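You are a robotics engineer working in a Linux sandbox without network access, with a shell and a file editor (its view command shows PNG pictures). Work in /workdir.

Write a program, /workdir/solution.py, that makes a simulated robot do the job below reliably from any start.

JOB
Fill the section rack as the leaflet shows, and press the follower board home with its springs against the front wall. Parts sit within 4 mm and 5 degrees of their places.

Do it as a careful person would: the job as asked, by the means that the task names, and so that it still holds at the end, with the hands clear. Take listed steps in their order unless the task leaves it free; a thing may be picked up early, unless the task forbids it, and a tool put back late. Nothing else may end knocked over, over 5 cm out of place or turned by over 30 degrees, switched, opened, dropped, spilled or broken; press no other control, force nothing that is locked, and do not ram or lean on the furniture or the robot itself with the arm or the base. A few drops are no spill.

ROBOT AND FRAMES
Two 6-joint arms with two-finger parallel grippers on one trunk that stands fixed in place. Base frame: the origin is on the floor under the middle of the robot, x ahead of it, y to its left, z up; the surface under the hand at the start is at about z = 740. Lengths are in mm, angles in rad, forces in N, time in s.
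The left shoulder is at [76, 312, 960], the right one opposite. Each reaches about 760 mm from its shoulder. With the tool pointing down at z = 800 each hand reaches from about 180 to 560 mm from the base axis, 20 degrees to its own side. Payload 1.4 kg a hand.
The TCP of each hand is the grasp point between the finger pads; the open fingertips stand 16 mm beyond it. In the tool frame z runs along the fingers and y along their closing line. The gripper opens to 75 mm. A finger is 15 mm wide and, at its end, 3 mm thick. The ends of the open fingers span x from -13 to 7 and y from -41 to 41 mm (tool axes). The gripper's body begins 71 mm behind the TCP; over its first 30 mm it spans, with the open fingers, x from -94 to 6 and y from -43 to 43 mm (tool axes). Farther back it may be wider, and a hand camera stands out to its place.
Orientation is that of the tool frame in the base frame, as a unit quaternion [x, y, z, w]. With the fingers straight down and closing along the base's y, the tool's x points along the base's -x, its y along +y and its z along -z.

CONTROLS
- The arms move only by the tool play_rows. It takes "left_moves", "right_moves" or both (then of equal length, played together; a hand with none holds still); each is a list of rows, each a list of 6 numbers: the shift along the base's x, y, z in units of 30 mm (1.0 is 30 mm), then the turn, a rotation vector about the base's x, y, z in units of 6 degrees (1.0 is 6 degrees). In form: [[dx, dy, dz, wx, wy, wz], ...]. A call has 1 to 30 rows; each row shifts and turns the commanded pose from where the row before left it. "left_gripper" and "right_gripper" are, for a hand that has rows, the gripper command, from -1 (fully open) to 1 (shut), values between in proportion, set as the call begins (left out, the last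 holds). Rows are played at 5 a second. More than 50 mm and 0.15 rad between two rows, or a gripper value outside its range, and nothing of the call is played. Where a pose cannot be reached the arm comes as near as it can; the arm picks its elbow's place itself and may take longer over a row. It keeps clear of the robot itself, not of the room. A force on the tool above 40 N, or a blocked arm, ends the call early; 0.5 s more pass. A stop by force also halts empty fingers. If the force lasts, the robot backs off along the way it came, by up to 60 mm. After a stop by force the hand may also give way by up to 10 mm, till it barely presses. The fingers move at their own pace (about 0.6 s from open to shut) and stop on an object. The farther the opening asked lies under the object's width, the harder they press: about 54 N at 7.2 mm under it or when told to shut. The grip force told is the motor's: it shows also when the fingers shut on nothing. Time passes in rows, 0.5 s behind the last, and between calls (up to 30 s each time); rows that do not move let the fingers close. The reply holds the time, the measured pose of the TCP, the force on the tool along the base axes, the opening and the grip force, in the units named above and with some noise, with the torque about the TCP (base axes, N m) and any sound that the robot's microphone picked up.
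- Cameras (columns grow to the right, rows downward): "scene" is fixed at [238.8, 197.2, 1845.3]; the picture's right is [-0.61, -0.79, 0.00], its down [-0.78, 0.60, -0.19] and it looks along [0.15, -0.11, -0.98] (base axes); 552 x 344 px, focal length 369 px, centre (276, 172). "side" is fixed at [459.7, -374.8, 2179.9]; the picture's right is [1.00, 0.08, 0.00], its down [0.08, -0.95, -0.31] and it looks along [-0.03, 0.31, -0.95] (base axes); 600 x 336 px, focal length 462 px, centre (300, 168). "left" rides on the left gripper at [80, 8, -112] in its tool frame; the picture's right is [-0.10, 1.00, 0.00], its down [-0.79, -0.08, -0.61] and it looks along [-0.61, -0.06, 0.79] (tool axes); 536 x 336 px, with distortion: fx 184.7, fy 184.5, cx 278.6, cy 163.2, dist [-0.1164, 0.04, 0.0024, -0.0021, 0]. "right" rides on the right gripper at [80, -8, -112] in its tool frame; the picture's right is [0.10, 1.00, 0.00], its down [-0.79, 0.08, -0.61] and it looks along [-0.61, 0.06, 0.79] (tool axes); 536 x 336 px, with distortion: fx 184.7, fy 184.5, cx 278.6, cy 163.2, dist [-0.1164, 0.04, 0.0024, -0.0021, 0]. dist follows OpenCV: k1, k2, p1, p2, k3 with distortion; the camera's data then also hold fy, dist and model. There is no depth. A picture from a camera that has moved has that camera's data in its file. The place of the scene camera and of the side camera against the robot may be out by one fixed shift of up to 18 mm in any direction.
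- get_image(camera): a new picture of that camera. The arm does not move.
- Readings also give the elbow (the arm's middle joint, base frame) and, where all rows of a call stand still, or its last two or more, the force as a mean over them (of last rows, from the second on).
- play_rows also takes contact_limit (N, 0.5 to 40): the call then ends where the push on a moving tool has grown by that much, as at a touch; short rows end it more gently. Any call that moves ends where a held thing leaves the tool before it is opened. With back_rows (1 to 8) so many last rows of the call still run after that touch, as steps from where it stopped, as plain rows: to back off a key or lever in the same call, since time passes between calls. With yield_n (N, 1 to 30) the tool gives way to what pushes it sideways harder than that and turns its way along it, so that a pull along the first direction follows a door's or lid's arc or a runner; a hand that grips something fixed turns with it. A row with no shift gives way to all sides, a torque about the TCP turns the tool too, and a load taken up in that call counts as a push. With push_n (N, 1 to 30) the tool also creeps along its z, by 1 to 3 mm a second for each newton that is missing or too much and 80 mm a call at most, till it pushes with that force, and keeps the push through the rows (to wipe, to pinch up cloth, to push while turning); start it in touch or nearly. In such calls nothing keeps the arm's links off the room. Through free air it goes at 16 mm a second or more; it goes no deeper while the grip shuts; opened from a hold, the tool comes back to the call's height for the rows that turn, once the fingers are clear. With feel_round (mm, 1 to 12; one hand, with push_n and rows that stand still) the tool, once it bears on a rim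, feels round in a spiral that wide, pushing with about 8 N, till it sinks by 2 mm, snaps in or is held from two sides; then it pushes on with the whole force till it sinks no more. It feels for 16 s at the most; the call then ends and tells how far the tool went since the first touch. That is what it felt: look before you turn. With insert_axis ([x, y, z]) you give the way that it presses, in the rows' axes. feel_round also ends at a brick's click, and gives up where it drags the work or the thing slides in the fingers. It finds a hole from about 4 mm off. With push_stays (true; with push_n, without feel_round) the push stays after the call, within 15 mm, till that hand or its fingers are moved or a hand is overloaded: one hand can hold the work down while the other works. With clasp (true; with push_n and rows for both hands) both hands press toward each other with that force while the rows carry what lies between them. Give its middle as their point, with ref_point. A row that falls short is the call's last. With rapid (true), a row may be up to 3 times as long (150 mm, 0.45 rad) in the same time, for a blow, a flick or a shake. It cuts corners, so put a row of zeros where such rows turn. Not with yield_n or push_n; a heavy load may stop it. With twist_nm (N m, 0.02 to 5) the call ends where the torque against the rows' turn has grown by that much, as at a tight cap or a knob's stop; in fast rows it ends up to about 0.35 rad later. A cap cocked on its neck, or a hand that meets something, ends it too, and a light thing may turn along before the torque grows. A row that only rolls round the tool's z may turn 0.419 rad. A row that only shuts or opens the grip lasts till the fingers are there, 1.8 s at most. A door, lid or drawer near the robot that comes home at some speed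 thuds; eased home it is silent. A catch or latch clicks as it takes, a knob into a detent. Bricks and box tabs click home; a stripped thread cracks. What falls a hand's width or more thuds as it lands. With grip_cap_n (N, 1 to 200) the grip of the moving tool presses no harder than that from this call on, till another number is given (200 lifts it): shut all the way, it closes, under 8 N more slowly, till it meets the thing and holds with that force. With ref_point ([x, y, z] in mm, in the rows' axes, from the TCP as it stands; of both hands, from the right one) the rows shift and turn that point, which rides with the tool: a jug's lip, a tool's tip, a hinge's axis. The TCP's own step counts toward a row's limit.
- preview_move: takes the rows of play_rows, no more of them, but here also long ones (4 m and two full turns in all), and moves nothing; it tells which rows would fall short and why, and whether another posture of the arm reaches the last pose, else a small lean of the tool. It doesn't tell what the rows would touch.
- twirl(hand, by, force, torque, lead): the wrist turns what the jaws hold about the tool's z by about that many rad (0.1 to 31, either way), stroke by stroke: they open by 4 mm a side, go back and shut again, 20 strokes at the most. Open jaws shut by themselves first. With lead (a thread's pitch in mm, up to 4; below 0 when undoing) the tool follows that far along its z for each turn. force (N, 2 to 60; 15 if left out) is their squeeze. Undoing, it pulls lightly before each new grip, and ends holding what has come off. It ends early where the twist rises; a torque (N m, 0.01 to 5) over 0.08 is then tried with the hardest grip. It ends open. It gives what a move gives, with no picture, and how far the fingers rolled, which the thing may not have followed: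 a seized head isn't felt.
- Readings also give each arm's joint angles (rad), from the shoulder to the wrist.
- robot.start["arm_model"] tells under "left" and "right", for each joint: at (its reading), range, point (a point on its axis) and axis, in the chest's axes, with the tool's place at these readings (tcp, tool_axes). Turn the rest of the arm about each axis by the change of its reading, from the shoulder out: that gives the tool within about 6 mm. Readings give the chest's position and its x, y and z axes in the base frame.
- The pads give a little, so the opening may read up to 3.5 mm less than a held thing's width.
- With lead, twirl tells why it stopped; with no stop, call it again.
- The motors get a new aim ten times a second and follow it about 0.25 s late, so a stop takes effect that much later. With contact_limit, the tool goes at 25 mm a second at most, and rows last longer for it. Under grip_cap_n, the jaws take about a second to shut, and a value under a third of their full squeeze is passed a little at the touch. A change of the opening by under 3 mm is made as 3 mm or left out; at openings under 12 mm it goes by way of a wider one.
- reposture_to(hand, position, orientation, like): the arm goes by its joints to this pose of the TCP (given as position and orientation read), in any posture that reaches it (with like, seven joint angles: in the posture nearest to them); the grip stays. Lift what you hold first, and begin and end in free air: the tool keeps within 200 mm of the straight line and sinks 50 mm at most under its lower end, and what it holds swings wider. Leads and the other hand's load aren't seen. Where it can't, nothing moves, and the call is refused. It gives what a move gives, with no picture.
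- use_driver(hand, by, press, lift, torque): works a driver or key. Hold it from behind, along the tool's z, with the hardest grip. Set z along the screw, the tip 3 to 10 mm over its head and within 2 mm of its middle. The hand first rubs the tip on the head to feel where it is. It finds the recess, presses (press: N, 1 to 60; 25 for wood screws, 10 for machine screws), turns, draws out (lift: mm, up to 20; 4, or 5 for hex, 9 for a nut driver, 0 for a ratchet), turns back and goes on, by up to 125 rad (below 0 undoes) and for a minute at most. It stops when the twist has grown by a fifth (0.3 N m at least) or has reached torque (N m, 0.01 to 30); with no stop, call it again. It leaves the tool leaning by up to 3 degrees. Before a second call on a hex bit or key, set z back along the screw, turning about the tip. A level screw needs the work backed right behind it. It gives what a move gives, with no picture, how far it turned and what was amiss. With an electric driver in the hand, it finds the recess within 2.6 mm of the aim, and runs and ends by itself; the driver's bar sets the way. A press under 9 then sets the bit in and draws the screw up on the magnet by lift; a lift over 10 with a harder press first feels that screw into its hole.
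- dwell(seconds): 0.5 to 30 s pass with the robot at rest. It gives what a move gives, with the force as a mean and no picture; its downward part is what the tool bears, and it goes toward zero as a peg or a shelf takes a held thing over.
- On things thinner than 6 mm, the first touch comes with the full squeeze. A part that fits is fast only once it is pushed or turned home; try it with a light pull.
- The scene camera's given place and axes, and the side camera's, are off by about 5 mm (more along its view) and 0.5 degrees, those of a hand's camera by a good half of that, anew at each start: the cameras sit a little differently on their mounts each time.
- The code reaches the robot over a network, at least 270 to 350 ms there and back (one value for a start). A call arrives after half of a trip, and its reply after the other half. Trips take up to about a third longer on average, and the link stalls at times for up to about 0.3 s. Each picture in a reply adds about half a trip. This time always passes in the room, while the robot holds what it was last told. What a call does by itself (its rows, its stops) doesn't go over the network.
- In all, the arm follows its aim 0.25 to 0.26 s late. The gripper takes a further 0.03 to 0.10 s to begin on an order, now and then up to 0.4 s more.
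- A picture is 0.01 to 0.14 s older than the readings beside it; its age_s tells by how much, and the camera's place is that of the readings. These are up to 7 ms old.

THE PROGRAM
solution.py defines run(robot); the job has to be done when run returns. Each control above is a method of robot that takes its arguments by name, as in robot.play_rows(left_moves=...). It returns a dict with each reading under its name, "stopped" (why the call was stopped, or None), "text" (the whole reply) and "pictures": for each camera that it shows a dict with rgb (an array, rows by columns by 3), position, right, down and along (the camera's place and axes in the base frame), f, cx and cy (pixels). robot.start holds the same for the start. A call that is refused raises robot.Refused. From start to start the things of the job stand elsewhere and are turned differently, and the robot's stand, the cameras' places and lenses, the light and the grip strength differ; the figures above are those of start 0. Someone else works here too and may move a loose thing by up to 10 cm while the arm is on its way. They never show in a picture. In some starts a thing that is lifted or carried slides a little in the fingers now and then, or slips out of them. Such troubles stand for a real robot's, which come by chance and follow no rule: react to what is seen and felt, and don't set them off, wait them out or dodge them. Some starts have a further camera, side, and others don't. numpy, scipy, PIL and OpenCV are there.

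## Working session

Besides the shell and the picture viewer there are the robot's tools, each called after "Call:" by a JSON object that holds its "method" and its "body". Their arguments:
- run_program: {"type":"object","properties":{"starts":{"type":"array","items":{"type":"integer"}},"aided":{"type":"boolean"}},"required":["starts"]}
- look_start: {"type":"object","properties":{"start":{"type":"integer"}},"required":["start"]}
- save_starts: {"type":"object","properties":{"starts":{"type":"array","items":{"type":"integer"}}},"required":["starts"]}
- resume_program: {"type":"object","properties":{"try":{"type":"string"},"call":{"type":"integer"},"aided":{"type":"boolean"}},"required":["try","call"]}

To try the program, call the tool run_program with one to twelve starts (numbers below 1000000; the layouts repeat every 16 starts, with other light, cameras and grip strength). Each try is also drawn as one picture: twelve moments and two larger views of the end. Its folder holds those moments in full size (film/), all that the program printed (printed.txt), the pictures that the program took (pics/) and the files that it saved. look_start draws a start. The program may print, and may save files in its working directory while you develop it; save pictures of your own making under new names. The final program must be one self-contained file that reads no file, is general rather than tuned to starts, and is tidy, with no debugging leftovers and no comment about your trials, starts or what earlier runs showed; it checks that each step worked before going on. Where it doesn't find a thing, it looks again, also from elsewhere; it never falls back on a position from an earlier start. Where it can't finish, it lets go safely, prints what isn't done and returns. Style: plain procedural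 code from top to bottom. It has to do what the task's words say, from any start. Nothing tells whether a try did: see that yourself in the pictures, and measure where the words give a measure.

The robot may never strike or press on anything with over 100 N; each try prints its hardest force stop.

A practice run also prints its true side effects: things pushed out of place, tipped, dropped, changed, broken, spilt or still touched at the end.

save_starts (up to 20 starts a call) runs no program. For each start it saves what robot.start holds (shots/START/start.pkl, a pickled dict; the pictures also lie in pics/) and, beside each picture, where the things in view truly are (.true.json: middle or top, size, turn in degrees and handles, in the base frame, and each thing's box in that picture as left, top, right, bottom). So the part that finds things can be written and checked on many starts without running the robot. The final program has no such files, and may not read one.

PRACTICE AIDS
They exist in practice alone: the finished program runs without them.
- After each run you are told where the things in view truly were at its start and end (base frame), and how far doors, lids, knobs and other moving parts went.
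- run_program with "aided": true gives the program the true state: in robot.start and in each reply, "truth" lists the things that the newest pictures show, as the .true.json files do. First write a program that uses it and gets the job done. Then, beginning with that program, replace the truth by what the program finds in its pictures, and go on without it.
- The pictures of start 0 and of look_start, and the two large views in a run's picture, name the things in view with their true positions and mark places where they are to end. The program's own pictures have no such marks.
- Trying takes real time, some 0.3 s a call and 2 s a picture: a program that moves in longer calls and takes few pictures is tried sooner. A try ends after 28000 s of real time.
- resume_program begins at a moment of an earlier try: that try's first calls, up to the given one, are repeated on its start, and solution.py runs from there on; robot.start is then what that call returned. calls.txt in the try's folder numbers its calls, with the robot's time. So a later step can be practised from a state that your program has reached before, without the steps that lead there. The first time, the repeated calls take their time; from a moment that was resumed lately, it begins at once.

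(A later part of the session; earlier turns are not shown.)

```bash
cd /workdir; cat src/65_handle.py src/70_insert.py
```

```text
# ---------------------------------------------------------------- looking and holding

PINCH = shift(z=8)
# How a thing may have slid and swung between the fingers, the small slides first.
SLIDES = np.array([PINCH @ shift(x, 0, z) @ turn(y=angle) @ inverse(PINCH)
                   for x, z, angle in product(sorted(range(-36, 37, 3), key=abs), range(-9, 19, 3), np.arange(-27, 28, 1.5))])


def refit(W, views, wanted, wide=False, slide=np.eye(4)):
    """The merit and the estimate that views give if the wanted things have moved a little, or widely, or slid."""
    trial = fork(W)
    rack, things = rack_of(trial), []
    moved_to(trial, rack, rack['pose'], (4 if wide else 1) * spread_of(1, 1, 0, 0, 0, 0.3))
    for thing, copy in zip(W['things'], trial['things']):
        if thing in wanted and thing['hand']:
            # boards stay square to the pads
            give = {'follower': 0.5, 'separator': 0.1}.get(thing['kind'], 1)
            copy['pose'] = slide @ copy['pose']
            unsettle(trial, [copy], PINCH, (3 if wide else 1) * spread_of(1, 0.2 * give, 1, 0.7 * give, 1, 0.4 * give))
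        elif thing in wanted and copy is not rack and (thing['kind'] == 'section' or thing not in placed(W)):
            unsettle(trial, [copy], copy['pose'], (4 if wide else 1) * spread_of(2.5, 2.5, 0, 0, 0, 1.5))
        # separators in their stand are too easily taken for one another
        if thing in wanted or thing['kind'] != 'separator' or thing not in loose(W):
            things.append(copy)
    return update(trial, views, things, 14 if wide else len(views)), trial


def estimate(W, views, wanted, thorough):
    """Of the small, the wide and the sliding moves of the wanted things, take that which fits the views best."""
    score, first = refit(W, views, wanted)
    results = [(score + 10, first)]
    copies = [(thing, copy) for thing, copy in zip(W['things'], first['things']) if thing in wanted]
    for thing, copy in copies:
        if thing['hand'] and (len(views) > 1 or thing['kind'] == 'section'):
            slides = SLIDES if thorough or not is_seen(copy, 0.6) else SLIDES[:len(SLIDES) // 5]
            for slide in slides[likeliest(first, views, thing['kind'], tool_of(first, thing['hand']) @ slides @ thing['pose'])]:
                if apart(thing['kind'], slide @ thing['pose'], copy['pose']) > 2.5:
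                    results.append(refit(W, views, wanted, slide=slide))
    if not all(is_seen(copy, 0.62) for _, copy in copies):
        results.append(refit(W, views, wanted, wide=True))
    adopt(W, max(results, key=lambda result: result[0])[1])


def look(W, hands, *wanted, thorough=False):
    """Take pictures into the estimate; they must show the wanted things."""
    estimate(W, [snap(W, hand) for hand in hands], wanted, thorough)
    for thing in wanted:
        need(is_seen(thing, 0.58 if thing['kind'] == 'rack' else 0.47), f"the {thing['kind']} is not where it should be")


def is_gripping(W, hand, width):
    return max(0.45, width - 6) < W['opening'][hand] < width + 2.5


def grab(W, way):
    """Find the thing from close by and shut the fingers on it."""
    hand, thing, grasp = way['hand'], way['thing'], way['grasp']
    travel(W, hand, pose_of(W, thing) @ grasp @ shift(z=-40), CEILING - 30 * (grasp[2, 2] > -0.7))
    set_grip(W, hand, way['width'] + way['spare'])
    look(W, HANDS if thing['hand'] else [hand], thing)
    settle(W, hand, pose_of(W, thing) @ grasp @ shift(z=-25), 3)
    settle(W, hand, pose_of(W, thing) @ grasp, 1.3)
    set_grip(W, hand, 0)
    need(is_gripping(W, hand, way['width']), f"the fingers have missed the {thing['kind']}")


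def note_grip(W, way):
    """The fingers centre a thing and turn it square to them, but a section can rock on its thin rail."""
    hand, thing, rail = way['hand'], way['thing'], way['width'] > 30
    off = untwist(inverse(tool_of(W, hand)) @ pose_of(W, thing) @ way['grasp'] @ PINCH) - untwist(PINCH)
    thing.update(hand=hand, width=way['width'])
    put_at(W, thing, PINCH @ twist(off * [1, 0, 1, rail, 1, 0]) @ inverse(way['grasp'] @ PINCH),
           spread_of(1.5, 0.5, 1.5, 2 if rail else 0.25, 1.5, 0.3), PINCH)


def lift(W, way):
    """Lift the grabbed thing a little and see how it lies in the hand."""
    hand, thing = way['hand'], way['thing']
    thing['home'] = thing['pose']
    note_grip(W, way)
    go_through(W, hand, [shift(z=25) @ tool_of(W, hand)])
    need(is_gripping(W, hand, way['width']), f"the {thing['kind']} has slipped out")
    look(W, [hand], thing)


def let_go(W, hand, opening, M, spread):
    """Open the fingers and note that the held thing stands at about M."""
    thing = held_by(W, hand)
    follow(W, hand, [W['joints'][hand]])
    set_grip(W, hand, opening)
    thing['hand'] = None
    put_at(W, thing, M, spread)


def back_off(W, hand):
    go_through(W, hand, [tool_of(W, hand) @ shift(z=-40)])


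def marks_of(thing):
    """Marks on the tool by which a held thing is steered: the ends of its foot and a point above."""
    x = HALF[thing['kind']][0]
    return apply(thing['pose'], [(x, 0, 0), (-x, 0, 0), (0, 0, 40)])


def way_down(W, thing, spot):
    return way_up(W, thing['hand'], shift(z=12) @ spot @ inverse(thing['pose']), CEILING + 12)[::-1]


def set_down(W, thing, spot):
    """Stand the held thing on a spot of the table."""
    hand = thing['hand']
    travel(W, hand, true_tool(hand, W['cal'][hand], way_down(W, thing, spot)[0]))
    look(W, HANDS, thing, thorough=True)
    follow(W, hand, way_down(W, thing, spot), learn=True)
    look(W, HANDS, thing)
    settle(W, hand, shift(z=8) @ spot @ inverse(thing['pose']), 1.5, marks_of(thing))
    follow(W, hand, [nodded(W, hand, W['joints'][hand], mm) for mm in (3, 6, 9, 12, 14)])
    let_go(W, hand, thing['width'] + 16, upright(pose_of(W, thing), spot[2, 3]), standing(thing['kind'], 2, 1))
    back_off(W, hand)
    look(W, [hand], thing)


def make_room(W, way, goal):
    """Take the idle hand out of the way that the other will go, to a thing and on to its goal."""
    at, to = way['thing']['pose'] @ way['grasp'], goal @ way['grasp']
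    ends = [tool_of(W, way['hand']), shift(z=40) @ at, at, shift(z=140) @ at, shift(z=40) @ to, to]
    watch(W, other(way['hand']), ends[:1] + [M for A, B in zip(ends, ends[1:]) for M in between(A, B, 40)])


def drag(W, way):
    """Slide the rack over the table to its goal."""
    hand, rack = way['hand'], way['thing']
    make_room(W, way, way['goal'])
    grab(W, way)
    hold = inverse(rack['pose']) @ tool_of(W, hand)
    go_through(W, hand, [shift(z=2) @ M @ hold for M in (rack['pose'], way['goal'])] + [way['goal'] @ hold], 6)
    follow(W, hand, [W['joints'][hand]])
    set_grip(W, hand, way['width'] + 18)
    moved_to(W, rack, upright(tool_of(W, hand) @ inverse(hold), TABLE), standing('rack', 3, 2))
    back_off(W, hand)
    look(W, [hand], rack)


def move(W, way):
    """Stand a part on another spot of the table; a fallen section is turned upright on the way."""
    thing, lie = way['thing'], way.get('lie', np.eye(4))
    as_found = dict(way, grasp=lie @ way['grasp'])
    make_room(W, as_found, shift(z=140) @ way['goal'] @ inverse(lie))
    grab(W, as_found)
    if 'lie' in way:
        thing.update(kind='section', pose=thing['pose'] @ lie)
    lift(W, way)
    set_down(W, thing, way['goal'])


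def hand_over(W, way):
    """Hold a board up in the air and let the other hand take it."""
    taker, thing = way['hand'], way['thing']
    giver = other(taker)
    park(W, taker)
    travel(W, giver, way['goal'] @ inverse(thing['pose']))
    need(is_gripping(W, giver, way['width']), f"the {thing['kind']} has slipped out")
    look(W, [giver], thing, thorough=True)
    grab(W, way)
    note_grip(W, way)
    set_grip(W, giver, way['width'] + 18)
    back_off(W, giver)
    park(W, giver)
    need(is_gripping(W, taker, way['width']), f"the {thing['kind']} has slipped out")
    look(W, [taker], thing)


def nodded(W, hand, q, mm):
    """Motor angles with the shoulder alone lowered so that the tool sinks by so much."""
    reach = np.linalg.norm((forward(hand, q)[:3, 3] - shoulder(hand))[:2]) - 20
    return q + [0, mm / reach, 0, 0, 0, 0]


# ---------------------------------------------------------------- putting parts into the rack

def tool_for(W, thing, M):
    """The tool's pose that has its held thing at M in the rack's frame."""
    return rack_of(W)['pose'] @ M @ inverse(thing['pose'])


def in_rack(W, thing):
    return inverse(rack_of(W)['pose']) @ pose_of(W, thing)


def foot_heights(W, thing):
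    return apply(in_rack(W, thing), foot_points(thing['kind']))[:, 2]


def lead(W, thing, *poses, step=2.5):
    """Lead a held thing through poses in the rack's frame."""
    go_through(W, thing['hand'], [tool_for(W, thing, M) for M in poses], step)


def line_up(W, thing, M, above, within):
    """Look and correct until the shoulder alone can bring the held thing down to M."""
    hand = thing['hand']
    for _ in range(3):
        q = joints_for(hand, W['cal'][hand], tool_for(W, thing, M))
        goal = true_tool(hand, W['cal'][hand], nodded(W, hand, q, -above))
        need(slack(q) > 0, f"the {thing['kind']} cannot be brought to its place as it is held")
        error = error_to(W, hand, goal, marks_of(thing))
        settle(W, hand, goal, within, marks_of(thing))
        if error < 5:
            break
        look(W, HANDS, rack_of(W), thing)


def dip(W, thing, height):
    """Sink the held thing's lowest corner to a height in the rack. One joint alone keeps its line best."""
    hand, way = thing['hand'], foot_heights(W, thing).min() - height
    follow(W, hand, [nodded(W, hand, W['joints'][hand], way * k / 4) for k in range(1, 5)])


def seen_heights(W, thing):
    look(W, HANDS, rack_of(W), thing)
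    return foot_heights(W, thing)


def enter_separator(W, thing, place, stray):
    """One corner goes into its slot first, then the other. Returns whether both are in."""
    s, rim = low_end(W, thing['hand'], place), RACK_HEIGHT
    line_up(W, thing, posed('separator', place, -0.9 * s, stray, rim - 0.5, 0, 4 * s), 4.5, 0.8)
    dip(W, thing, rim - 10)
    if seen_heights(W, thing).min() > rim - 2.5:
        return False
    line_up(W, thing, posed('separator', place, 0.1 * s, stray, rim - 10.4, 0, 2.5 * s), 4.5, 0.8)
    dip(W, thing, rim - 20)
    if seen_heights(W, thing).max() < rim - 2.5:
        return True
    # the second corner bears on the rim, and is rubbed about until it drops
    M, pivot = shift(3 * s, 0, -6) @ in_rack(W, thing), shift(113 * s, place[1, 3])
    lead(W, thing, *[pivot @ turn(z=angle) @ inverse(pivot) @ M for angle in (0, 1.2, -1.2, 0)], step=1.5)
    return seen_heights(W, thing).max() < rim - 2.5


def enter_rim(W, thing, place, y):
    """One end goes in first and feels for the side wall, or pushes a neighbour to it; then the other end follows.

    Returns whether both are in."""
    kind, s, rim = thing['kind'], low_end(W, thing['hand'], place), RACK_HEIGHT
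    clear = max([3] + [4 - s * offset_of(W, t)[0] for t in neighbours(W, place)])
    line_up(W, thing, posed(kind, place, -clear * s, y, rim, 0, TIP[kind] * s), 5, 1.3)
    dip(W, thing, rim - 7)
    lead(W, thing, posed(kind, place, 2.5 * s, y, rim - 7.5, 0, TIP[kind] * s), posed(kind, place, 2 * s, y, rim - 10))
    return seen_heights(W, thing).max() < rim - 4


def enter_section(W, thing, place, stray):
    """Below the rim, the front edge drops behind its separator and pushes it on. Returns whether it is in its cell."""
    top, front = SEPARATOR_TOP, place[1, 3] < SLOTS[2]
    if not enter_rim(W, thing, place, (-5 if front else -1.5) + stray):
        return False
    if front:
        steps = [(-5, top - 8), (1.5, top - 16)]
    else:
        steps = [(4.5 + stray, top + 2, 8), (4 + stray, top - 7, 8), (-4.5, top - 8, 8), (-4, top - 13, 3), (-1.5, top - 18)]
    lead(W, thing, *[posed('section', place, 0, *step) for step in steps])
    return seen_heights(W, thing).max() < top - 5


def enter_follower(W, thing, place, stray):
    return enter_rim(W, thing, place, stray - 3)


PLAY = {'separator': spread_of(0.5, 0.4, 4, 0.2, 0.7, 0.1), 'section': spread_of(1.5, 1, 4, 0.7, 0.5, 0.5),
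        'follower': spread_of(0.8, 1, 4, 0.7, 0.7, 0.3)}
ENTER = {'separator': enter_separator, 'section': enter_section, 'follower': enter_follower}


def release(W, thing):
    """Lower a part that is in its cell as far as the fingers have room, and let it go."""
    hand, kind, place = thing['hand'], thing['kind'], thing['place']
    heights = {opening: release_height(W, thing, place, inverse(thing['pose']), opening) or 36
               for opening in thing['width'] + np.array([4, 7, 10])}
    opening = min(heights, key=lambda opening: heights[opening] - 0.6 * opening)
    height, first = heights[opening], min(92, foot_heights(W, thing).min() - 5)
    # the front row is open to the front, and is leant against its separator
    y = 1.5 * (place[1, 3] == ROWS[-1])
    lead(W, thing, posed(kind, place, 0, y, first), posed(kind, place, 0, y, height + 8), step=8)
    lead(W, thing, posed(kind, place, 0, y, height - 4 * (height == place[2, 3])))
    let_go(W, hand, opening, rack_of(W)['pose'] @ place, PLAY[kind])
    # rising in the plane of the fingers, they don't hook the part
    M = tool_of(W, hand)
    go_through(W, hand, [shift(*way * ([0, 0, 1] - M[2, 1] * M[:3, 1])) @ M for way in (15, 45)], 4)


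def insert(W, thing, place):
    """Bring the held part into its cell of the rack and let it go."""
    hand, kind = thing['hand'], thing['kind']
    above = tool_for(W, thing, arrival(W, hand, kind, place))
    travel(W, hand, above)
    watch(W, other(hand), list(between(above, tool_for(W, thing, place), 40)) + [above])
    look(W, HANDS, rack_of(W), thing, thorough=True)
    for stray in (0, 0, -0.7, 0.7, -1.2, 1.2):
        if ENTER[kind](W, thing, place, stray):
            thing['place'], W['row'] = place, place[1, 3]
            release(W, thing)
            return
        lead(W, thing, shift(z=RACK_HEIGHT + 6 - foot_heights(W, thing).min()) @ in_rack(W, thing), step=5)
    raise Trouble(f'the {kind} does not go in')


def offset_of(W, thing):
    """The way from a part's place to its middle, along the rack's axes."""
    return middle_of(thing['kind'], in_rack(W, thing)) - middle_of(thing['kind'], thing['place'])


def is_seated(W, thing):
    """Whether a part is near enough to its place where it is free. Along its row it is put right by its neighbour."""
    x, y, z = offset_of(W, thing)
    return max(-y, z - 0.5) < 3.3 and max(y, -z) < 5 and abs(x) < 12


def press(W, thing, beyond):
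    """Press on the middle of a board's top edge with the shut fingers, aiming so far beyond its seat."""
    rack, top = rack_of(W)['pose'], HEIGHT[thing['kind']]
    pushes = np.array([pinch(0, 0, top, heading, lean) @ shift(x=-2) for heading in (0, 180) for lean in range(-25, 26, 5)])
    down = shift(z=thing['place'][2, 3] - in_rack(W, thing)[2, 3] - beyond)
    costs = {hand: 10 * (1 + pushes[:, 2, 2]) + picking(W, hand, thing['pose'] @ pushes) for hand in HANDS}
    hand = min(HANDS, key=lambda hand: costs[hand].min() + np.linalg.norm(tool_of(W, hand)[:3, 3] - rack[:3, 3]) / 50)
    at = thing['pose'] @ pushes[costs[hand].argmin()]
    watch(W, other(hand), [tool_of(W, hand), shift(z=40) @ at, at])
    travel(W, hand, shift(z=25) @ at)
    set_grip(W, hand, 0)
    look(W, HANDS, rack_of(W), thing)
    at = thing['pose'] @ pushes[costs[hand].argmin()]
    settle(W, hand, shift(z=6) @ at, 1.2)
    go_through(W, hand, [at, down @ at], 3)
    go_through(W, hand, [shift(z=45) @ at], 6)
    unsettle(W, [thing], thing['pose'], spread_of(1, 1, 6, 0.5, 1, 0.3))


def newest_row(W):
    """The parts of the row that was filled last; the follower counts with the row that it presses on."""
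    return [t for t in placed(W) if t['place'][1, 3] in (W['row'], max(W['row'], ROWS[-1]))]


def seat_parts(W):
    """See that the newest parts stand at their places, and put them right where they don't. The follower is pressed home."""
    parts = newest_row(W)
    for attempt in range(4):
        look(W, HANDS, rack_of(W), *parts)
        amiss = [t for t in parts if not is_seated(W, t) or (t['kind'] == 'follower' and not attempt)]
        if not amiss:
            return
        part = max(amiss, key=lambda t: (t['kind'] == 'follower', np.linalg.norm(offset_of(W, t)[1:])))
        need(attempt < 3, f"a {part['kind']} does not sit at its place")
        if part['kind'] == 'follower':
            press(W, part, (10, 25, 45)[attempt])
        else:
            way = best_regrasp(W, part)
            need(way, f"a {part['kind']} is off its place and cannot be taken again")
            make_room(W, way, part['pose'])
            grab(W, way)
            lift(W, way)
            release(W, part)
```

```bash
cd /workdir; cat src/80_job.py; cat src/dbg.py; cat ex/drop.py
```

```text
# ---------------------------------------------------------------- the job

# The left camera's places and what it looks at; the right one's are their mirror images.
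LOOKOUTS = (((220, 380, 1100), (420, 400, 800)), ((170, 300, 1090), (290, 150, 790)), ((230, 200, 1110), (430, 20, 830)),
            ((330, 280, 1060), (450, 20, 830)), ((330, 480, 1060), (460, 280, 800)), ((230, 520, 1070), (430, 500, 800)),
            ((340, 170, 1050), (560, 220, 800)), ((300, 240, 1060), (450, 430, 790)), ((210, 150, 1070), (310, 330, 790)))


def survey(W, stray):
    """Views of the whole table by the free hands, from places that stray from the lookouts by up to so much."""
    views = []
    for hand in free_hands(W):
        set_grip(W, hand, 75)
        for lookout in LOOKOUTS:
            eye, target = (np.array(lookout) + W['random'].uniform(-stray, stray, (2, 3)) * [1, 1, 0]) * [1, SIDE[hand], 1]
            if is_in_reach(W, hand, aim(W, hand, eye, target)):
                travel(W, hand, aim(W, hand, eye, target), CEILING + 32)
                views.append(snap(W, hand))
        park(W, hand)
    return views


def note_table(W):
    """The stands stay where the boards were found. The table reaches as far as things stand on it, and on at its ends.

    Its back is left to the leaflet."""
    W['stands'] = [('stand', t['pose']) for t in loose(W) if t['kind'] in ('separator', 'follower')]
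    feet = np.concatenate([apply(M, foot_points(kind))[:, :2] for kind, M in solids_but(W, None)])
    W['table'] = feet.min(0) - [0, 160], np.array([rack_of(W)['pose'][0, 3] + 90, feet[:, 1].max() + 160])


def take_stock(W):
    """Find the rack and, if both hands are free, the loose parts."""
    views = []
    for stray in (0, 30, 45):
        views += survey(W, stray)
        found = find_rack_again(W, views) if W['things'] else find_rack(W, views)
        if found and (len(free_hands(W)) < 2 or find_parts(W, views)):
            break
    need(found, 'the rack is not to be found')
    if 'table' not in W:
        note_table(W)


def clear_rack(W):
    """A section that has fallen upright into an open cell stays there. Any other on the rack is stood on the table."""
    for thing in loose(W, 'leaning section') if len(placed(W)) >= len(SLOTS) else []:
        M = in_rack(W, thing)
        cells = [place for kind, places in STEPS if kind == 'section' for place in spins(kind, open_places(W, places))]
        place = min(cells, key=lambda place: apart('section', M, place))
        if (np.abs(untwist(inverse(place) @ M)) < spread_of(60, 25, 30, 15, 15, 15)).all():
            thing.update(kind='section', place=place)
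            W['row'] = place[1, 3]
    while things := [t for t in loose(W) if gap([middle_of(t['kind'], t['pose'])], 'rack', rack_of(W)['pose']) < 20]:
        way = best_righting(W, things)
        need(way, 'a section lies on the rack and cannot be taken')
        move(W, way)


def bring_rack_near(W):
    """Drag the rack to where the arms are sure of its far places; sections in its way are moved aside first."""
    for _ in range(6):
        way = best_rack_move(W)
        if way is None:
            return
        swept, blockers = in_the_way(W, way['goal'])
        if blockers:
            aside = best_move(W, blockers, swept)
            need(aside, 'there is no room to bring the rack nearer')
            move(W, aside)
        else:
            drag(W, way)


def pick_up(W, kind, places):
    """Pick up a part for one of the places. A section that can't be held well for them is first stood up or elsewhere."""
    rack = rack_of(W)['pose']
    least, hand, grasp = easiest_hold(W, rack, kind, places)
    way = best_way_in(W, kind, places)
    for _ in range(4 * (kind == 'section')):
        if way and way['cost'] < least + 5:
            break
        aside = best_move(W, loose(W, kind), [], (hand, grasp))
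        if not aside and not way:
            aside = best_move(W, loose(W, kind), [], (other(hand), grasp)) or best_righting(W, loose(W))
        if not aside:
            break
        move(W, aside)
        way = best_way_in(W, kind, places)
    need(loose(W, kind), f'a {kind} is missing or cannot be stood up')
    if way:
        goal = rack @ arrival(W, way['hand'], kind, way['goal'])
    else:
        way = best_offer(W, loose(W, kind)[0], places) if kind == 'follower' else None
        need(way, f'no {kind} can be brought to its place')
        goal = way['goal']
    make_room(W, way, goal)
    grab(W, way)
    lift(W, way)


def fetch(W, kind, places):
    """Get a part into a hand that can bring it to one of the places. Returns the part and its place."""
    if len(free_hands(W)) == 2:
        pick_up(W, kind, places)
    thing = next(t for t in W['things'] if t['hand'])
    if kind != 'section' and best_place(W, thing, places)[0] == np.inf:
        way = best_takeover(W, thing, thing['hand'], inverse(thing['pose']), places)
        if way:
            hand_over(W, way)
    return thing, best_place(W, thing, places)[1]


def fill_rack(W):
    if placed(W) and len(free_hands(W)) == 2:
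        for hand in HANDS:
            watch(W, hand, [tool_of(W, other(hand))])
        seat_parts(W)
    for kind, places in STEPS:
        while open_places(W, places):
            insert(W, *fetch(W, kind, open_places(W, places)))
            seat_parts(W)


def clear_hands(W):
    """Let go of all but a part that is still safely carried, and draw the hands back."""
    for hand in HANDS:
        thing = held_by(W, hand)
        if thing and thing['place'] is not None:
            let_go(W, hand, thing['width'] + 5, rack_of(W)['pose'] @ thing['place'], PLAY[thing['kind']])
        elif thing and not is_gripping(W, hand, thing['width']):
            forget(W, [thing])
        elif not thing and W['reading'][hand + '_grasp_force'] > 5:
            set_grip(W, hand, W['opening'][hand] + 8)
        M = tool_of(W, hand)
        if hand in free_hands(W) and M[2, 3] < ceiling_for(W, hand, M) + 20 and is_in_reach(W, hand, M @ shift(z=-40)):
            back_off(W, hand)
    for hand in sorted(HANDS, key=lambda hand: -SIDE[hand] * tool_of(W, hand)[1, 3]):
        park(W, hand)
        anchor(W, hand)


def put_back(W, boards):
    """Stand a held section on the table and, if told, a held board in its stand."""
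    for thing in [t for t in W['things'] if t['hand']]:
        if thing['kind'].endswith('section'):
            spot = best_spot(W, thing)
            need(spot is not None, 'there is no free spot for a section')
            set_down(W, thing, spot)
        elif boards:
            set_down(W, thing, thing['home'])


def put_back_by_touch(W):
    """Lower what is still held until it bears on something, at the spot that it came from, and let it go."""
    for hand in set(HANDS) - set(free_hands(W)):
        thing = held_by(W, hand)
        travel(W, hand, true_tool(hand, W['cal'][hand], way_down(W, thing, thing['home'])[0]))
        read(W, W['robot'].play_rows(**{hand + '_moves': [[0, 0, -0.2, 0, 0, 0]] * 25}, contact_limit=15))
        W['command'][hand] = forward(hand, W['joints'][hand])
        let_go(W, hand, 75, thing['home'], standing(thing['kind'], 10, 5))


def work(W):
    """Returns whether the job is done. It is given up when several fresh looks in a row bring it no further."""
    progress = []
    while progress.count(len(placed(W))) < 4:
        progress.append(len(placed(W)))
        try:
            clear_hands(W)
            take_stock(W)
            put_back(W, boards=False)
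            clear_rack(W)
            bring_rack_near(W)
            fill_rack(W)
            return True
        except (Trouble, W['robot'].Refused) as trouble:
            print(f'Taking a fresh look, since {trouble}.')
    return False


def run(robot):
    W = new_world(robot)
    done = work(W)
    for attempt in range(4):
        try:
            if attempt > 1:
                put_back_by_touch(W)
            clear_hands(W)
            put_back(W, boards=True)
            clear_hands(W)
            break
        except (Trouble, robot.Refused) as trouble:
            print(f'The hands are not clear yet, since {trouble}.')
    if not done:
        missing = [kind for kind, places in STEPS for _ in open_places(W, places)]
        print('Not done:', f"still to go in: {', '.join(missing)}." if missing else 'the follower is not pressed home.')

# ---- development helpers
import pickle, copy, time, builtins, os, traceback
np.set_printoptions(suppress=True, linewidth=200, precision=2)
LOG = []
KINDS = {'section rack': 'rack', 'comb section': 'section', 'separator': 'separator', 'sprung follower board': 'follower'}
OFFLINE = os.environ.get('OFFLINE') == '1'
if not OFFLINE:
    OUT = open('out.txt', 'w', buffering=1)
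    def say(*a, **k): builtins.print(*a, file=OUT, **k)
    def print(*a, **k): say('PRINT', *a); builtins.print(*a, **k)
else:
    say = builtins.print
def freeze(W):
    return copy.deepcopy({k: v for k, v in W.items() if k not in ('robot', 'reading', 'views')})
def save_log():
    pickle.dump(LOG, open('log.pkl', 'wb'))
def truth_things(truth):
    out = []
    for t in truth:
        if t['name'] in KINDS and abs(t['centre'][1]) < 650:
            M = shift(t['centre'][0], t['centre'][1], t['foot_top_z'][0]) @ turn(z=t['yaw'])
            if KINDS[t['name']] == 'follower': M = M @ shift(y=5.6)
            out.append((KINDS[t['name']], M))
    return out
def overlay(W, view, k=2):
    im = np.clip(view['rgb'][..., ::-1] * (220 / np.percentile(view['rgb'], 97)), 0, 255).astype(np.uint8)
    im = cv2.resize(im, None, fx=k, fy=k, interpolation=cv2.INTER_CUBIC)
    if not W['things']: return im
    uv, n, style, J, owner, edge = edge_points(W, view, W['things'], np.zeros(len(W['cov'])))
    for u, o in zip((uv + .5) * k - .5, owner):
        cv2.circle(im, (int(round(u[0])), int(round(u[1]))), 1, (0, 0, 255) if W['things'][o]['hand'] else (0, 200, 0), -1)
    return im
def show(M):
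    return '%s %s' % (np.round(M[:3, 3], 1), np.round(Rotation.from_matrix(M[:3, :3]).as_euler('ZYX', degrees=True), 1))
def showv(M):
    v = untwist(M); return '%s %s' % (np.round(v[:3], 1), np.round(np.degrees(v[3:]), 1))
def showcal(W, h):
    c = W['cal'][h]; return '%s dq %s sag %s base %s mount %s %s' % (h[0], np.degrees(c[OFFSET]).round(1), np.degrees(c[SAG]).round(1), c[BASE].round(1), c[MOUNT][:3].round(1), np.degrees(c[MOUNT][3:]).round(1))
def centre_of(W, t): return apply(pose_of(W, t), [[0, 0, HEIGHT[t['kind']] / 2]])[0]
def truth_rel(W, t):
    T = W.get('truth')
    try:
        r = [x for x in T if x['name'] == 'section rack'][0]
        c = centre_of(W, t); x = min((x for x in T if KINDS.get(x['name']) == t['kind']), key=lambda x: np.linalg.norm(np.subtract(x['centre'], c)))
    except Exception: return ''
    R = shift(*r['centre'][:2], TABLE) @ turn(z=r['yaw'])
    return 'T %s tilt %s foot %.0f R %.0f %.0f %.0f' % (apply(inverse(R), [x['centre']])[0].round(1), x['tilt'], x['foot_top_z'][0] - TABLE, *r['centre'][:2], r['yaw'])
def est_rel(W, t):
    M = in_rack(W, t); z = foot_heights(W, t)
    N = M @ turn(z=180 * (M[0, 0] < 0))
    return 'c %s z %.1f..%.1f rot %s' % (apply(M, [[0, 0, HEIGHT[t['kind']] / 2]])[0].round(1), z.min(), z.max(), np.degrees(untwist(N)[3:]).round(1))
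def save_state(W, name):
    pickle.dump(freeze(W), open(name + '.pkl', 'wb')); say('STATE', name, 't', W['reading']['t'], 'calls', CALLS[0])
def load_state(robot, f):
    W = pickle.load(open(f, 'rb')); W['robot'] = Counted(robot); read(W, robot.start)
    if placed(W): W.setdefault('row', min(t['place'][1, 3] for t in placed(W) if t['kind'] == 'section' or len(placed(W)) < 4))
    return W
CALLS = [0]; NPIC = [0]; VIEWS = []; NSTATE = [0]
class Counted:
    def __init__(s, r): s.r = r; s.start = r.start; s.Refused = r.Refused
    def __getattr__(s, n):
        f = getattr(s.r, n)
        def g(*a, **k):
            CALLS[0] += 1
            r = f(*a, **k)
            if n == 'get_image': s.truth = r.get('truth') or []
            else:
                L = [l for l in r.get('text', '').split('\n') if l and not l.startswith(('t:', 'left_', 'right_', 'chest', 'truth', 'truly'))]
                if r.get('stopped') or any('reach' in l or 'ound' in l or 'heard' in l for l in L): say('  !!', n, r.get('stopped'), [l[:300] for l in L], [np.degrees(np.delete(r[h + '_joint angles'], 2)).round() for h in HANDS if h + '_moves' in k])
            return r
        return g
def wrap(name):
    def deco(f):
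        inner = globals()[name]
        globals()[name] = lambda *a, **k: f(inner, *a, **k)
    return deco
def caller(): return [f.name for f in traceback.extract_stack() if f.name not in ('<lambda>', '_', 'caller', 'seen_heights')][-1]
def verdict(robot):
    T = []
    for c in ('scene', 'left', 'right'): T += [t for t in robot.get_image(camera=c).get('truth') or [] if t not in T]
    r = [x for x in T if x['name'] == 'section rack']
    if not r: return
    R = inverse(shift(*r[0]['centre'][:2], TABLE) @ turn(z=r[0]['yaw'])); worst = []
    for kind, places in STEPS:
        for M in places:
            want = apply(M, [(0, -4.5 * (kind == 'follower'), HEIGHT[kind] / 2)])[0]
            c = [(np.linalg.norm(apply(R, [x['centre']])[0] - want), min(x['tilt'], 180 - x['tilt']), abs((x['yaw'] - r[0]['yaw'] + 90) % 180 - 90)) for x in T if KINDS.get(x['name']) == kind]
            worst.append(min(c) if c else (999, 0, 0))
    say('VERDICT', np.max(worst, 0).round(1), [round(w[0]) for w in worst])
@wrap('make_view')
def _(f, W, hand, picture): return dict(f(W, hand, picture), rgb=picture['rgb'])
if not OFFLINE:
    @wrap('new_world')
    def _(f, robot):
        W = f(robot); W['robot'] = Counted(robot); return W
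    @wrap('snap')
    def _(f, W, hand):
        v = f(W, hand); VIEWS.append(v)
        W['truth'] = (W.get('truth', []) if len(VIEWS) > 1 else []) + W['robot'].truth
        return v
    @wrap('look')
    def _(f, W, hands, *wanted, **kw):
        VIEWS.clear(); before = freeze(W); NPIC[0] += 1; who = caller()
        try: f(W, hands, *wanted, **kw)
        finally:
            LOG.append(dict(kind='look', n=NPIC[0], before=before, wanted=[W['things'].index(t) for t in wanted], views=[{k: x for k, x in v.items() if k not in ('image', 'slopes')} for v in VIEWS], truth=W.get('truth')))
            pickle.dump(LOG.pop(), open('look_%03d.pkl' % NPIC[0], 'wb'))
            cv2.imwrite('ov_%03d.jpg' % NPIC[0], np.vstack([overlay(W, v) for v in VIEWS]))
            t = wanted[-1]
            say('  %3d %-9s %s' % (NPIC[0], who[:9], '/'.join('%d' % (100 * t['seen'][1]) + '(%d)' % t['seen'][0] * (t['seen'][0] < 30) for t in wanted)), est_rel(W, t) if t['kind'] != 'rack' else show(t['pose']), truth_rel(W, t))
    @wrap('take_stock')
    def _(f, W):
        VIEWS.clear(); before = freeze(W); NSTATE[0] += 1
        try: f(W)
        finally:
            pickle.dump((before, [{k: x for k, x in v.items() if k not in ('image', 'slopes')} for v in VIEWS], W.get('truth')), open('stock_%d.pkl' % NSTATE[0], 'wb'))
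            say('stock', len(VIEWS), 'views', ' '.join('%s(%.0f,%.0f,%.0f)' % (t['kind'][:3], *t['pose'][:2, 3], yaw_of(t['pose'])) for t in W['things'] if t['place'] is None))
            for h in HANDS: say('  ', showcal(W, h))
        save_state(W, 's%d' % NSTATE[0])
    @wrap('grab')
    def _(f, W, way):
        t = way['thing']
        say('--', t['kind'], W['things'].index(t), 'at', t['pose'][:2, 3].round(), way['hand'], 'cost %.1f' % way['cost'], 'G', show(way['grasp']), '->', way.get('goal', np.eye(4))[:2, 3].round(), round(yaw_of(way.get('goal', np.eye(4)))), 't', W['reading']['t'])
        try: f(W, way)
        finally: say('      grip', W['opening'][way['hand']])
    @wrap('clear_hands')
    def _(f, W):
        NSTATE[0] += 1; save_state(W, 's%d' % NSTATE[0]); return f(W)
    @wrap('fetch')
    def _(f, W, *a):
        NSTATE[0] += 1; save_state(W, 's%d' % NSTATE[0]); return f(W, *a)
    @wrap('let_go')
    def _(f, W, hand, *a):
        say('      let go', est_rel(W, held_by(W, hand)), 'open %.0f' % a[0]); f(W, hand, *a)
    @wrap('line_up')
    def _(f, W, t, M, *a):
        f(W, t, M, *a); say('      lined    ', est_rel(W, t), 'q3 %.0f' % np.degrees(W['joints'][t['hand']][2]))
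    @wrap('need')
    def _(f, c, why):
        if not c: say('TROUBLE', why, 'in', '>'.join(x.name for x in traceback.extract_stack() if x.name not in ('<lambda>', '_') and x.name in globals()))
        f(c, why)
    @wrap('run')
    def _(f, robot):
        try: f(robot)
        except Exception: say(traceback.format_exc()[-900:]); builtins.print('CRASH')
        verdict(robot)

DROP = {}; DROPS = []; RNG = np.random.default_rng(int(time.time() * 1000) % 100000)
@wrap('lift')
def _(f, W, way):
    f(W, way); DROP.clear()
    if way['thing']['kind'] == 'section' and way['thing']['place'] is None and len(DROPS) < 2 and way['width'] > 30 and RNG.random() < 0.4: DROP[way['hand']] = int(RNG.integers(12, 50) if RNG.random() < 0.65 else RNG.integers(50, 130))
@wrap('let_go')
def _(f, *a):
    DROP.clear(); f(*a)
def dropping(s, **k):
    hand = 'left' if 'left_moves' in k else 'right'; rows = k[hand + '_moves']; g = Counted.__getattr__(s, 'play_rows')
    if hand in DROP:
        if DROP[hand] < len(rows):
            n = DROP.pop(hand); DROPS.append(n)
            if n: g(**{hand + '_moves': rows[:n]})
            r = dict(g(**{hand + '_moves': rows[n:n + 3], hand + '_gripper': -1})); r['stopped'] = 'test drop'
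            say('DROP at', r[hand + '_position']); return r
        DROP[hand] -= len(rows)
    return g(**k)
Counted.play_rows = dropping
@wrap('take_stock')
def _(f, W):
    f(W)
    T = W['robot'].get_image(camera='scene').get('truth') or []
    say('   odd:', [(t['centre'], t['tilt'], t['foot_top_z']) for t in T if KINDS.get(t['name']) in COUNT and 3 < t['tilt'] < 177 or t['name'] == 'comb section' and t['foot_top_z'][0] > 750], 'found', len(W['things']))
```

```bash
cd /workdir; grep -n -E "DROP|TROUBLE|odd:|^-- |STATE|stock|PRINT" runs/053_start180/out.txt | cut -c1-260 | head -80; ls runs/053_start180 | head -20; ls runs/053_start180/film
```

```text
1:STATE s1 t 0.0 calls 0
2:stock 18 views rac(445,128,-89) sec(450,-80,89) sec(352,341,98) sec(436,326,76) sec(351,-113,107) sec(242,-99,60) sec(541,-94,77) sec(246,388,83) sec(549,343,152) fol(426,-211,180) sep(434,472,0) sep(424,540,0) sep(428,508,0)
5:STATE s2 t 108.4 calls 44
6:   odd: [] found 13
7:-- rack 0 at [445. 128.] left cost 6.5 G [   0.  -119.5  114. ] [180.   0. 180.] -> [385. 128.] -89 t 147.4
11:STATE s3 t 172.3 calls 58
12:-- separator 10 at [434. 472.] left cost 0.6 G [ 1.4  0.  82.7] [180.  20. 180.] -> [ 0. 62.] 0 t 179.8
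24:STATE s4 t 282.1 calls 111
25:-- separator 11 at [424. 540.] left cost 0.0 G [ 0.3  0.  82.5] [180.   5. 180.] -> [ 0. 11.] 0 t 289.1
37:STATE s5 t 370.9 calls 152
38:-- separator 12 at [428. 508.] left cost 0.0 G [ 0.   0.  82.5] [180.   0. 180.] -> [  0. -40.] 0 t 377.9
55:STATE s6 t 513.6 calls 220
56:-- section 2 at [352. 341.] left cost 0.5 G [  0.5   0.2 103.9] [  -0.9  -10.  -174.9] -> [-54.  88.] 0 t 513.6
71:STATE s7 t 634.0 calls 271
72:-- section 3 at [436. 326.] left cost 0.8 G [  0.3  -0.  105.6] [ -0. -20. 180.] -> [54. 88.] 0 t 634.0
76:DROP at [402.6, 220.4, 1002.0]
77:TROUBLE the left arm stopped short: test drop in run>work>fill_rack>insert>travel>follow>play
78:PRINT Taking a fresh look, since the left arm stopped short: test drop.
79:STATE s8 t 667.6 calls 283
80:stock 52 views rac(390,128,-90) sec(242,-98,60) sec(351,-112,107) sec(451,-80,89) sec(247,388,82) sec(541,-94,77) fol(426,-211,179) lyi(533,300,147)
83:STATE s9 t 1023.6 calls 403
84:   odd: [([527.0, 302.0, 873.0], 92, [846.0, 900.0])] found 12
86:STATE s10 t 1069.9 calls 410
87:-- section 8 at [247. 388.] left cost 0.7 G [ -0.3   0.  105.6] [180. -20. 180.] -> [54. 88.] 180 t 1069.9
99:STATE s11 t 1177.6 calls 452
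100:-- section 6 at [ 351. -112.] left cost 0.7 G [ -0.7  -0.2 103.9] [ -1.3  14.9 174.8] -> [-54.  37.] 180 t 1185.8
104:DROP at [421.2, 196.5, 987.2]
105:TROUBLE the left arm stopped short: test drop in run>work>fill_rack>insert>travel>follow>play
106:PRINT Taking a fresh look, since the left arm stopped short: test drop.
107:STATE s12 t 1230.2 calls 470
108:stock 52 views rac(391,128,-90) sec(451,-80,89) sec(242,-99,60) sec(541,-94,77) fol(427,-212,179) lyi(533,301,-34) tip(514,85,95)
111:STATE s13 t 1583.4 calls 590
112:   odd: [([527.0, 302.0, 873.0], 92, [846.0, 900.0]), ([423.0, 93.0, 814.0], 58, [739.0, 888.0])] found 12
113:TROUBLE a section lies on the rack and cannot be taken in run>work>clear_rack
114:PRINT Taking a fresh look, since a section lies on the rack and cannot be taken.
115:STATE s14 t 1583.4 calls 591
116:stock 54 views rac(390,128,-90) sec(242,-99,59) sec(451,-80,89) sec(541,-94,77) fol(426,-212,179) lyi(533,300,-34) tip(511,85,95)
119:STATE s15 t 1978.3 calls 715
120:   odd: [([527.0, 302.0, 873.0], 92, [846.0, 900.0]), ([423.0, 93.0, 814.0], 58, [739.0, 888.0])] found 12
121:TROUBLE a section lies on the rack and cannot be taken in run>work>clear_rack
122:PRINT Taking a fresh look, since a section lies on the rack and cannot be taken.
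123:STATE s16 t 1978.3 calls 716
124:stock 52 views rac(390,128,-90) sec(451,-80,89) sec(242,-99,59) sec(541,-94,77) fol(426,-212,179) lyi(533,301,146) tip(512,87,95)
127:STATE s17 t 2362.0 calls 836
128:   odd: [([527.0, 302.0, 873.0], 92, [846.0, 900.0]), ([423.0, 93.0, 814.0], 58, [739.0, 888.0])] found 12
129:TROUBLE a section lies on the rack and cannot be taken in run>work>clear_rack
130:PRINT Taking a fresh look, since a section lies on the rack and cannot be taken.
131:STATE s18 t 2362.0 calls 837
132:stock 53 views rac(390,128,-90) sec(242,-99,59) sec(451,-80,89) sec(541,-94,77) fol(426,-212,179) lyi(533,300,-34) tip(514,87,96)
135:STATE s19 t 2752.8 calls 959
136:   odd: [([527.0, 302.0, 873.0], 92, [846.0, 900.0]), ([423.0, 93.0, 814.0], 58, [739.0, 888.0])] found 12
137:TROUBLE a section lies on the rack and cannot be taken in run>work>clear_rack
138:PRINT Taking a fresh look, since a section lies on the rack and cannot be taken.
139:STATE s20 t 2752.8 calls 960
140:STATE s21 t 2793.3 calls 964
141:PRINT Not done: still to go in: section, section, section, section, section, section, follower.
calls.txt
film
film.png
look_001.pkl
look_002.pkl
look_003.pkl
look_004.pkl
look_005.pkl
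look_006.pkl
look_007.pkl
look_008.pkl
look_009.pkl
look_010.pkl
look_011.pkl
look_012.pkl
look_013.pkl
look_014.pkl
look_015.pkl
look_016.pkl
look_017.pkl
00_0s.png
01_46s.png
02_155s.png
03_251s.png
04_403s.png
05_772s.png
06_987s.png
07_1369s.png
08_1700s.png
09_2115s.png
10_2783s.png
11_2803s.png
```

```bash
cd /workdir; cat runs/052_start170/printed.txt; cat runs/052_start171/printed.txt; ls runs/052_start170; cat summ.py; cat chk.py
```

```text
Taking a fresh look, since the rack is not where it should be.
Taking a fresh look, since the separator does not go in.
Taking a fresh look, since the left arm stopped short: stopped in row 18 (left hand): the held thing left the tool; the commanded pose is now the measured one.
Taking a fresh look, since the left arm stopped short: stopped in row 5 (left hand): the held thing left the tool; the commanded pose is now the measured one.
calls.txt
film
film.png
pics
printed.txt
solution.py
import glob,sys,re
for f in sorted(glob.glob('/workdir/runs/%s*/out.txt'%sys.argv[1]),key=lambda f:int(re.search(r'start(\d+)',f).group(1))):
    s=open(f,errors='ignore').read(); n=int(re.search(r'start(\d+)',f).group(1)); B=s.split('\n-- ')[1:]
    def tag(b):
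        k=b[:3]
        if 'insert' in b: return k+('%d'%(b.count('enter_rim') or (b.count('enter_sep')+1)//2))+'!'*('TROUBLE' in b)
        return '['+k+(' re' if '-> [0. 0.]' in b else '')+'!'*('TROUBLE' in b)+']'
    print(n,'L%d'%(n%16),' '.join(map(tag,B)).replace('1 ',' '),re.findall(r'VERDICT.*',s))
    for l in s.split('\n'):
        if l.startswith('TROUBLE') or 'Error' in l: print('     ',l[8:].replace('; the commanded pose is now the measured one','').replace('run>work>','')[:170])
# usage: lines "start rack x y yaw | seps ... | secs ... | fol"; each thing x y z yaw
import sys, numpy as np
SL=(62.4,11,-40.4); ROWS=(88.1,36.7,-14.7,-65.8)
want={'sep':[(0,y,800) for y in SL],'sec':[(x,y,800) for y in ROWS for x in(-54.3,54.3)],'fol':[(0,-102,800)]}
for l in sys.stdin:
    if not l.strip(): continue
    p=l.split('|'); n,rx,ry,ra=map(float,p[0].split()); a=np.radians(ra); R=np.array([[np.cos(a),np.sin(a)],[-np.sin(a),np.cos(a)]])
    out=[]
    for k,s in zip(want,p[1:]):
        T=np.array(s.replace(',',' ').split(),float).reshape(-1,4); P=np.c_[(T[:,:2]-[rx,ry])@R.T,T[:,2]]
        D=np.linalg.norm(P[:,None]-np.array(want[k]),axis=2); assert len(T)==len(want[k]) and len(set(D.argmin(1)))==len(T),(n,k)
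        per=360 if k=='fol' else 180
        out.append('%s %.1f mm %.0f deg'%(k,D.min(1).max(),np.abs((T[:,3]-ra+per/2)%per-per/2).max()))
    print(int(n),'; '.join(out))
```

```bash
cd /workdir; sed -n 76,112p runs/053_start180/out.txt | cut -c1-220
```

```text
DROP at [402.6, 220.4, 1002.0]
TROUBLE the left arm stopped short: test drop in run>work>fill_rack>insert>travel>follow>play
PRINT Taking a fresh look, since the left arm stopped short: test drop.
STATE s8 t 667.6 calls 283
stock 52 views rac(390,128,-90) sec(242,-98,60) sec(351,-112,107) sec(451,-80,89) sec(247,388,82) sec(541,-94,77) fol(426,-211,179) lyi(533,300,147)
   l dq [ 0.3  0.3 -0.4 -3.3 -0.8  0.4] sag [ 0.6 -0.1  0.1] base [-8.9  4.3  0.9  0.  -0.  -0. ] mount [ 3.3  3.  -0.1] [-0.1  0.1 -0.3]
   r dq [-0.3  0.4  0.6  2.1 -0.3  0.8] sag [ 0.6  0.6 -0.2] base [12.  -0.2  0.3 -0.  -0.  -0. ] mount [ 1.1  3.1 -5. ] [ 0.3 -0.  -0.1]
STATE s9 t 1023.6 calls 403
   odd: [([527.0, 302.0, 873.0], 92, [846.0, 900.0])] found 12
   39 seat_part 84/83 c [-48.5  86.8  59. ] z 4.4..5.7 rot [-1.2 -0.1 -0.2] T [-48.5  88.9  60. ] tilt 0 foot 6 R 386 128 -89
STATE s10 t 1069.9 calls 410
-- section 8 at [247. 388.] left cost 0.7 G [ -0.3   0.  105.6] [180. -20. 180.] -> [54. 88.] 180 t 1069.9
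   40 grab      86 c [-261.6 -140.8   53.4] z -0.7..-0.6 rot [-0.  -0.  -8.1] T [-261.5 -141.5   54. ] tilt 0 foot 0 R 386 128 -89
      grip 36.9
   41 lift      81(21) c [-263.7 -138.8   79.1] z 23.5..26.7 rot [ 1.2  1.2 -7.8] T [-262.5 -140.4   80. ] tilt 1 foot 25 R 386 128 -89
   42 insert    84/57 c [ 45.4  89.1 195.2] z 138.6..144.0 rot [ 0.4 -2.7  0.3] T [ 46.5  87.2 196. ] tilt 5 foot 137 R 386 128 -89
   43 line_up   82/63 c [ 62.   85.7 181.2] z 120.0..135.5 rot [ 0.7 -8.  -0.5] T [ 62.5  84.9 182. ] tilt 8 foot 121 R 386 128 -89
   44 line_up   81/54 c [ 58.5  87.  178.1] z 118.2..130.5 rot [ 1.7 -5.8  0.2] T [ 58.5  86.  179. ] tilt 6 foot 119 R 386 128 -89
      lined     c [ 59.7  86.  179.8] z 120.0..132.1 rot [ 1.8 -5.6  0.2] q3 68
   45 enter_rim 81/61 c [ 54.2  85.7 157.6] z 103.2..104.1 rot [ 0.  -0.5 -0.2] T [ 53.5  84.1 159. ] tilt 1 foot 104 R 386 128 -89
   46 enter_sec 83/65 c [ 54.6  89.  137.6] z 82.7..84.5 rot [ 1.2 -0.4  0.1] T [ 53.5  87.1 139. ] tilt 1 foot 85 R 386 128 -89
      let go c [54.4 89.8 76.3] z 22.2..22.4 rot [ 0.1 -0.1  0.1] open 43
   47 seat_part 78/81/76 c [53.2 87.4 58.7] z 3.9..5.5 rot [ 0.5 -0.6  0.1] T [53.5 87.1 60. ] tilt 0 foot 6 R 386 128 -89
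STATE s11 t 1177.6 calls 452
-- section 6 at [ 351. -112.] left cost 0.7 G [ -0.7  -0.2 103.9] [ -1.3  14.9 174.8] -> [-54.  37.] 180 t 1185.8
   48 grab      84 c [239.3 -41.4  54. ] z -0.0..0.1 rot [-0.  -0.1 16.6] T [239.3 -41.2  54. ] tilt 0 foot 0 R 386 128 -89
      grip 36.7
   49 lift      86 c [244.  -38.8  82.4] z 26.5..30.4 rot [ 1.  -1.6 16.7] T [243.4 -38.3  82. ] tilt 1 foot 27 R 386 128 -89
DROP at [421.2, 196.5, 987.2]
TROUBLE the left arm stopped short: test drop in run>work>fill_rack>insert>travel>follow>play
PRINT Taking a fresh look, since the left arm stopped short: test drop.
STATE s12 t 1230.2 calls 470
stock 52 views rac(391,128,-90) sec(451,-80,89) sec(242,-99,60) sec(541,-94,77) fol(427,-212,179) lyi(533,301,-34) tip(514,85,95)
   l dq [ 0.3  0.3 -0.4 -3.3 -0.7  0.4] sag [ 0.6 -0.2  0.2] base [-8.8  4.5  0.7  0.  -0.  -0. ] mount [ 3.5  3.2 -0.2] [-0.1  0.1 -0.4]
   r dq [-0.3  0.4  0.5  2.1 -0.3  0.8] sag [ 0.6  1.1 -0.3] base [12.1 -0.6  0.4 -0.  -0.  -0. ] mount [ 1.4  3.3 -5.2] [ 0.3 -0.1 -0.1]
STATE s13 t 1583.4 calls 590
   odd: [([527.0, 302.0, 873.0], 92, [846.0, 900.0]), ([423.0, 93.0, 814.0], 58, [739.0, 888.0])] found 12
```

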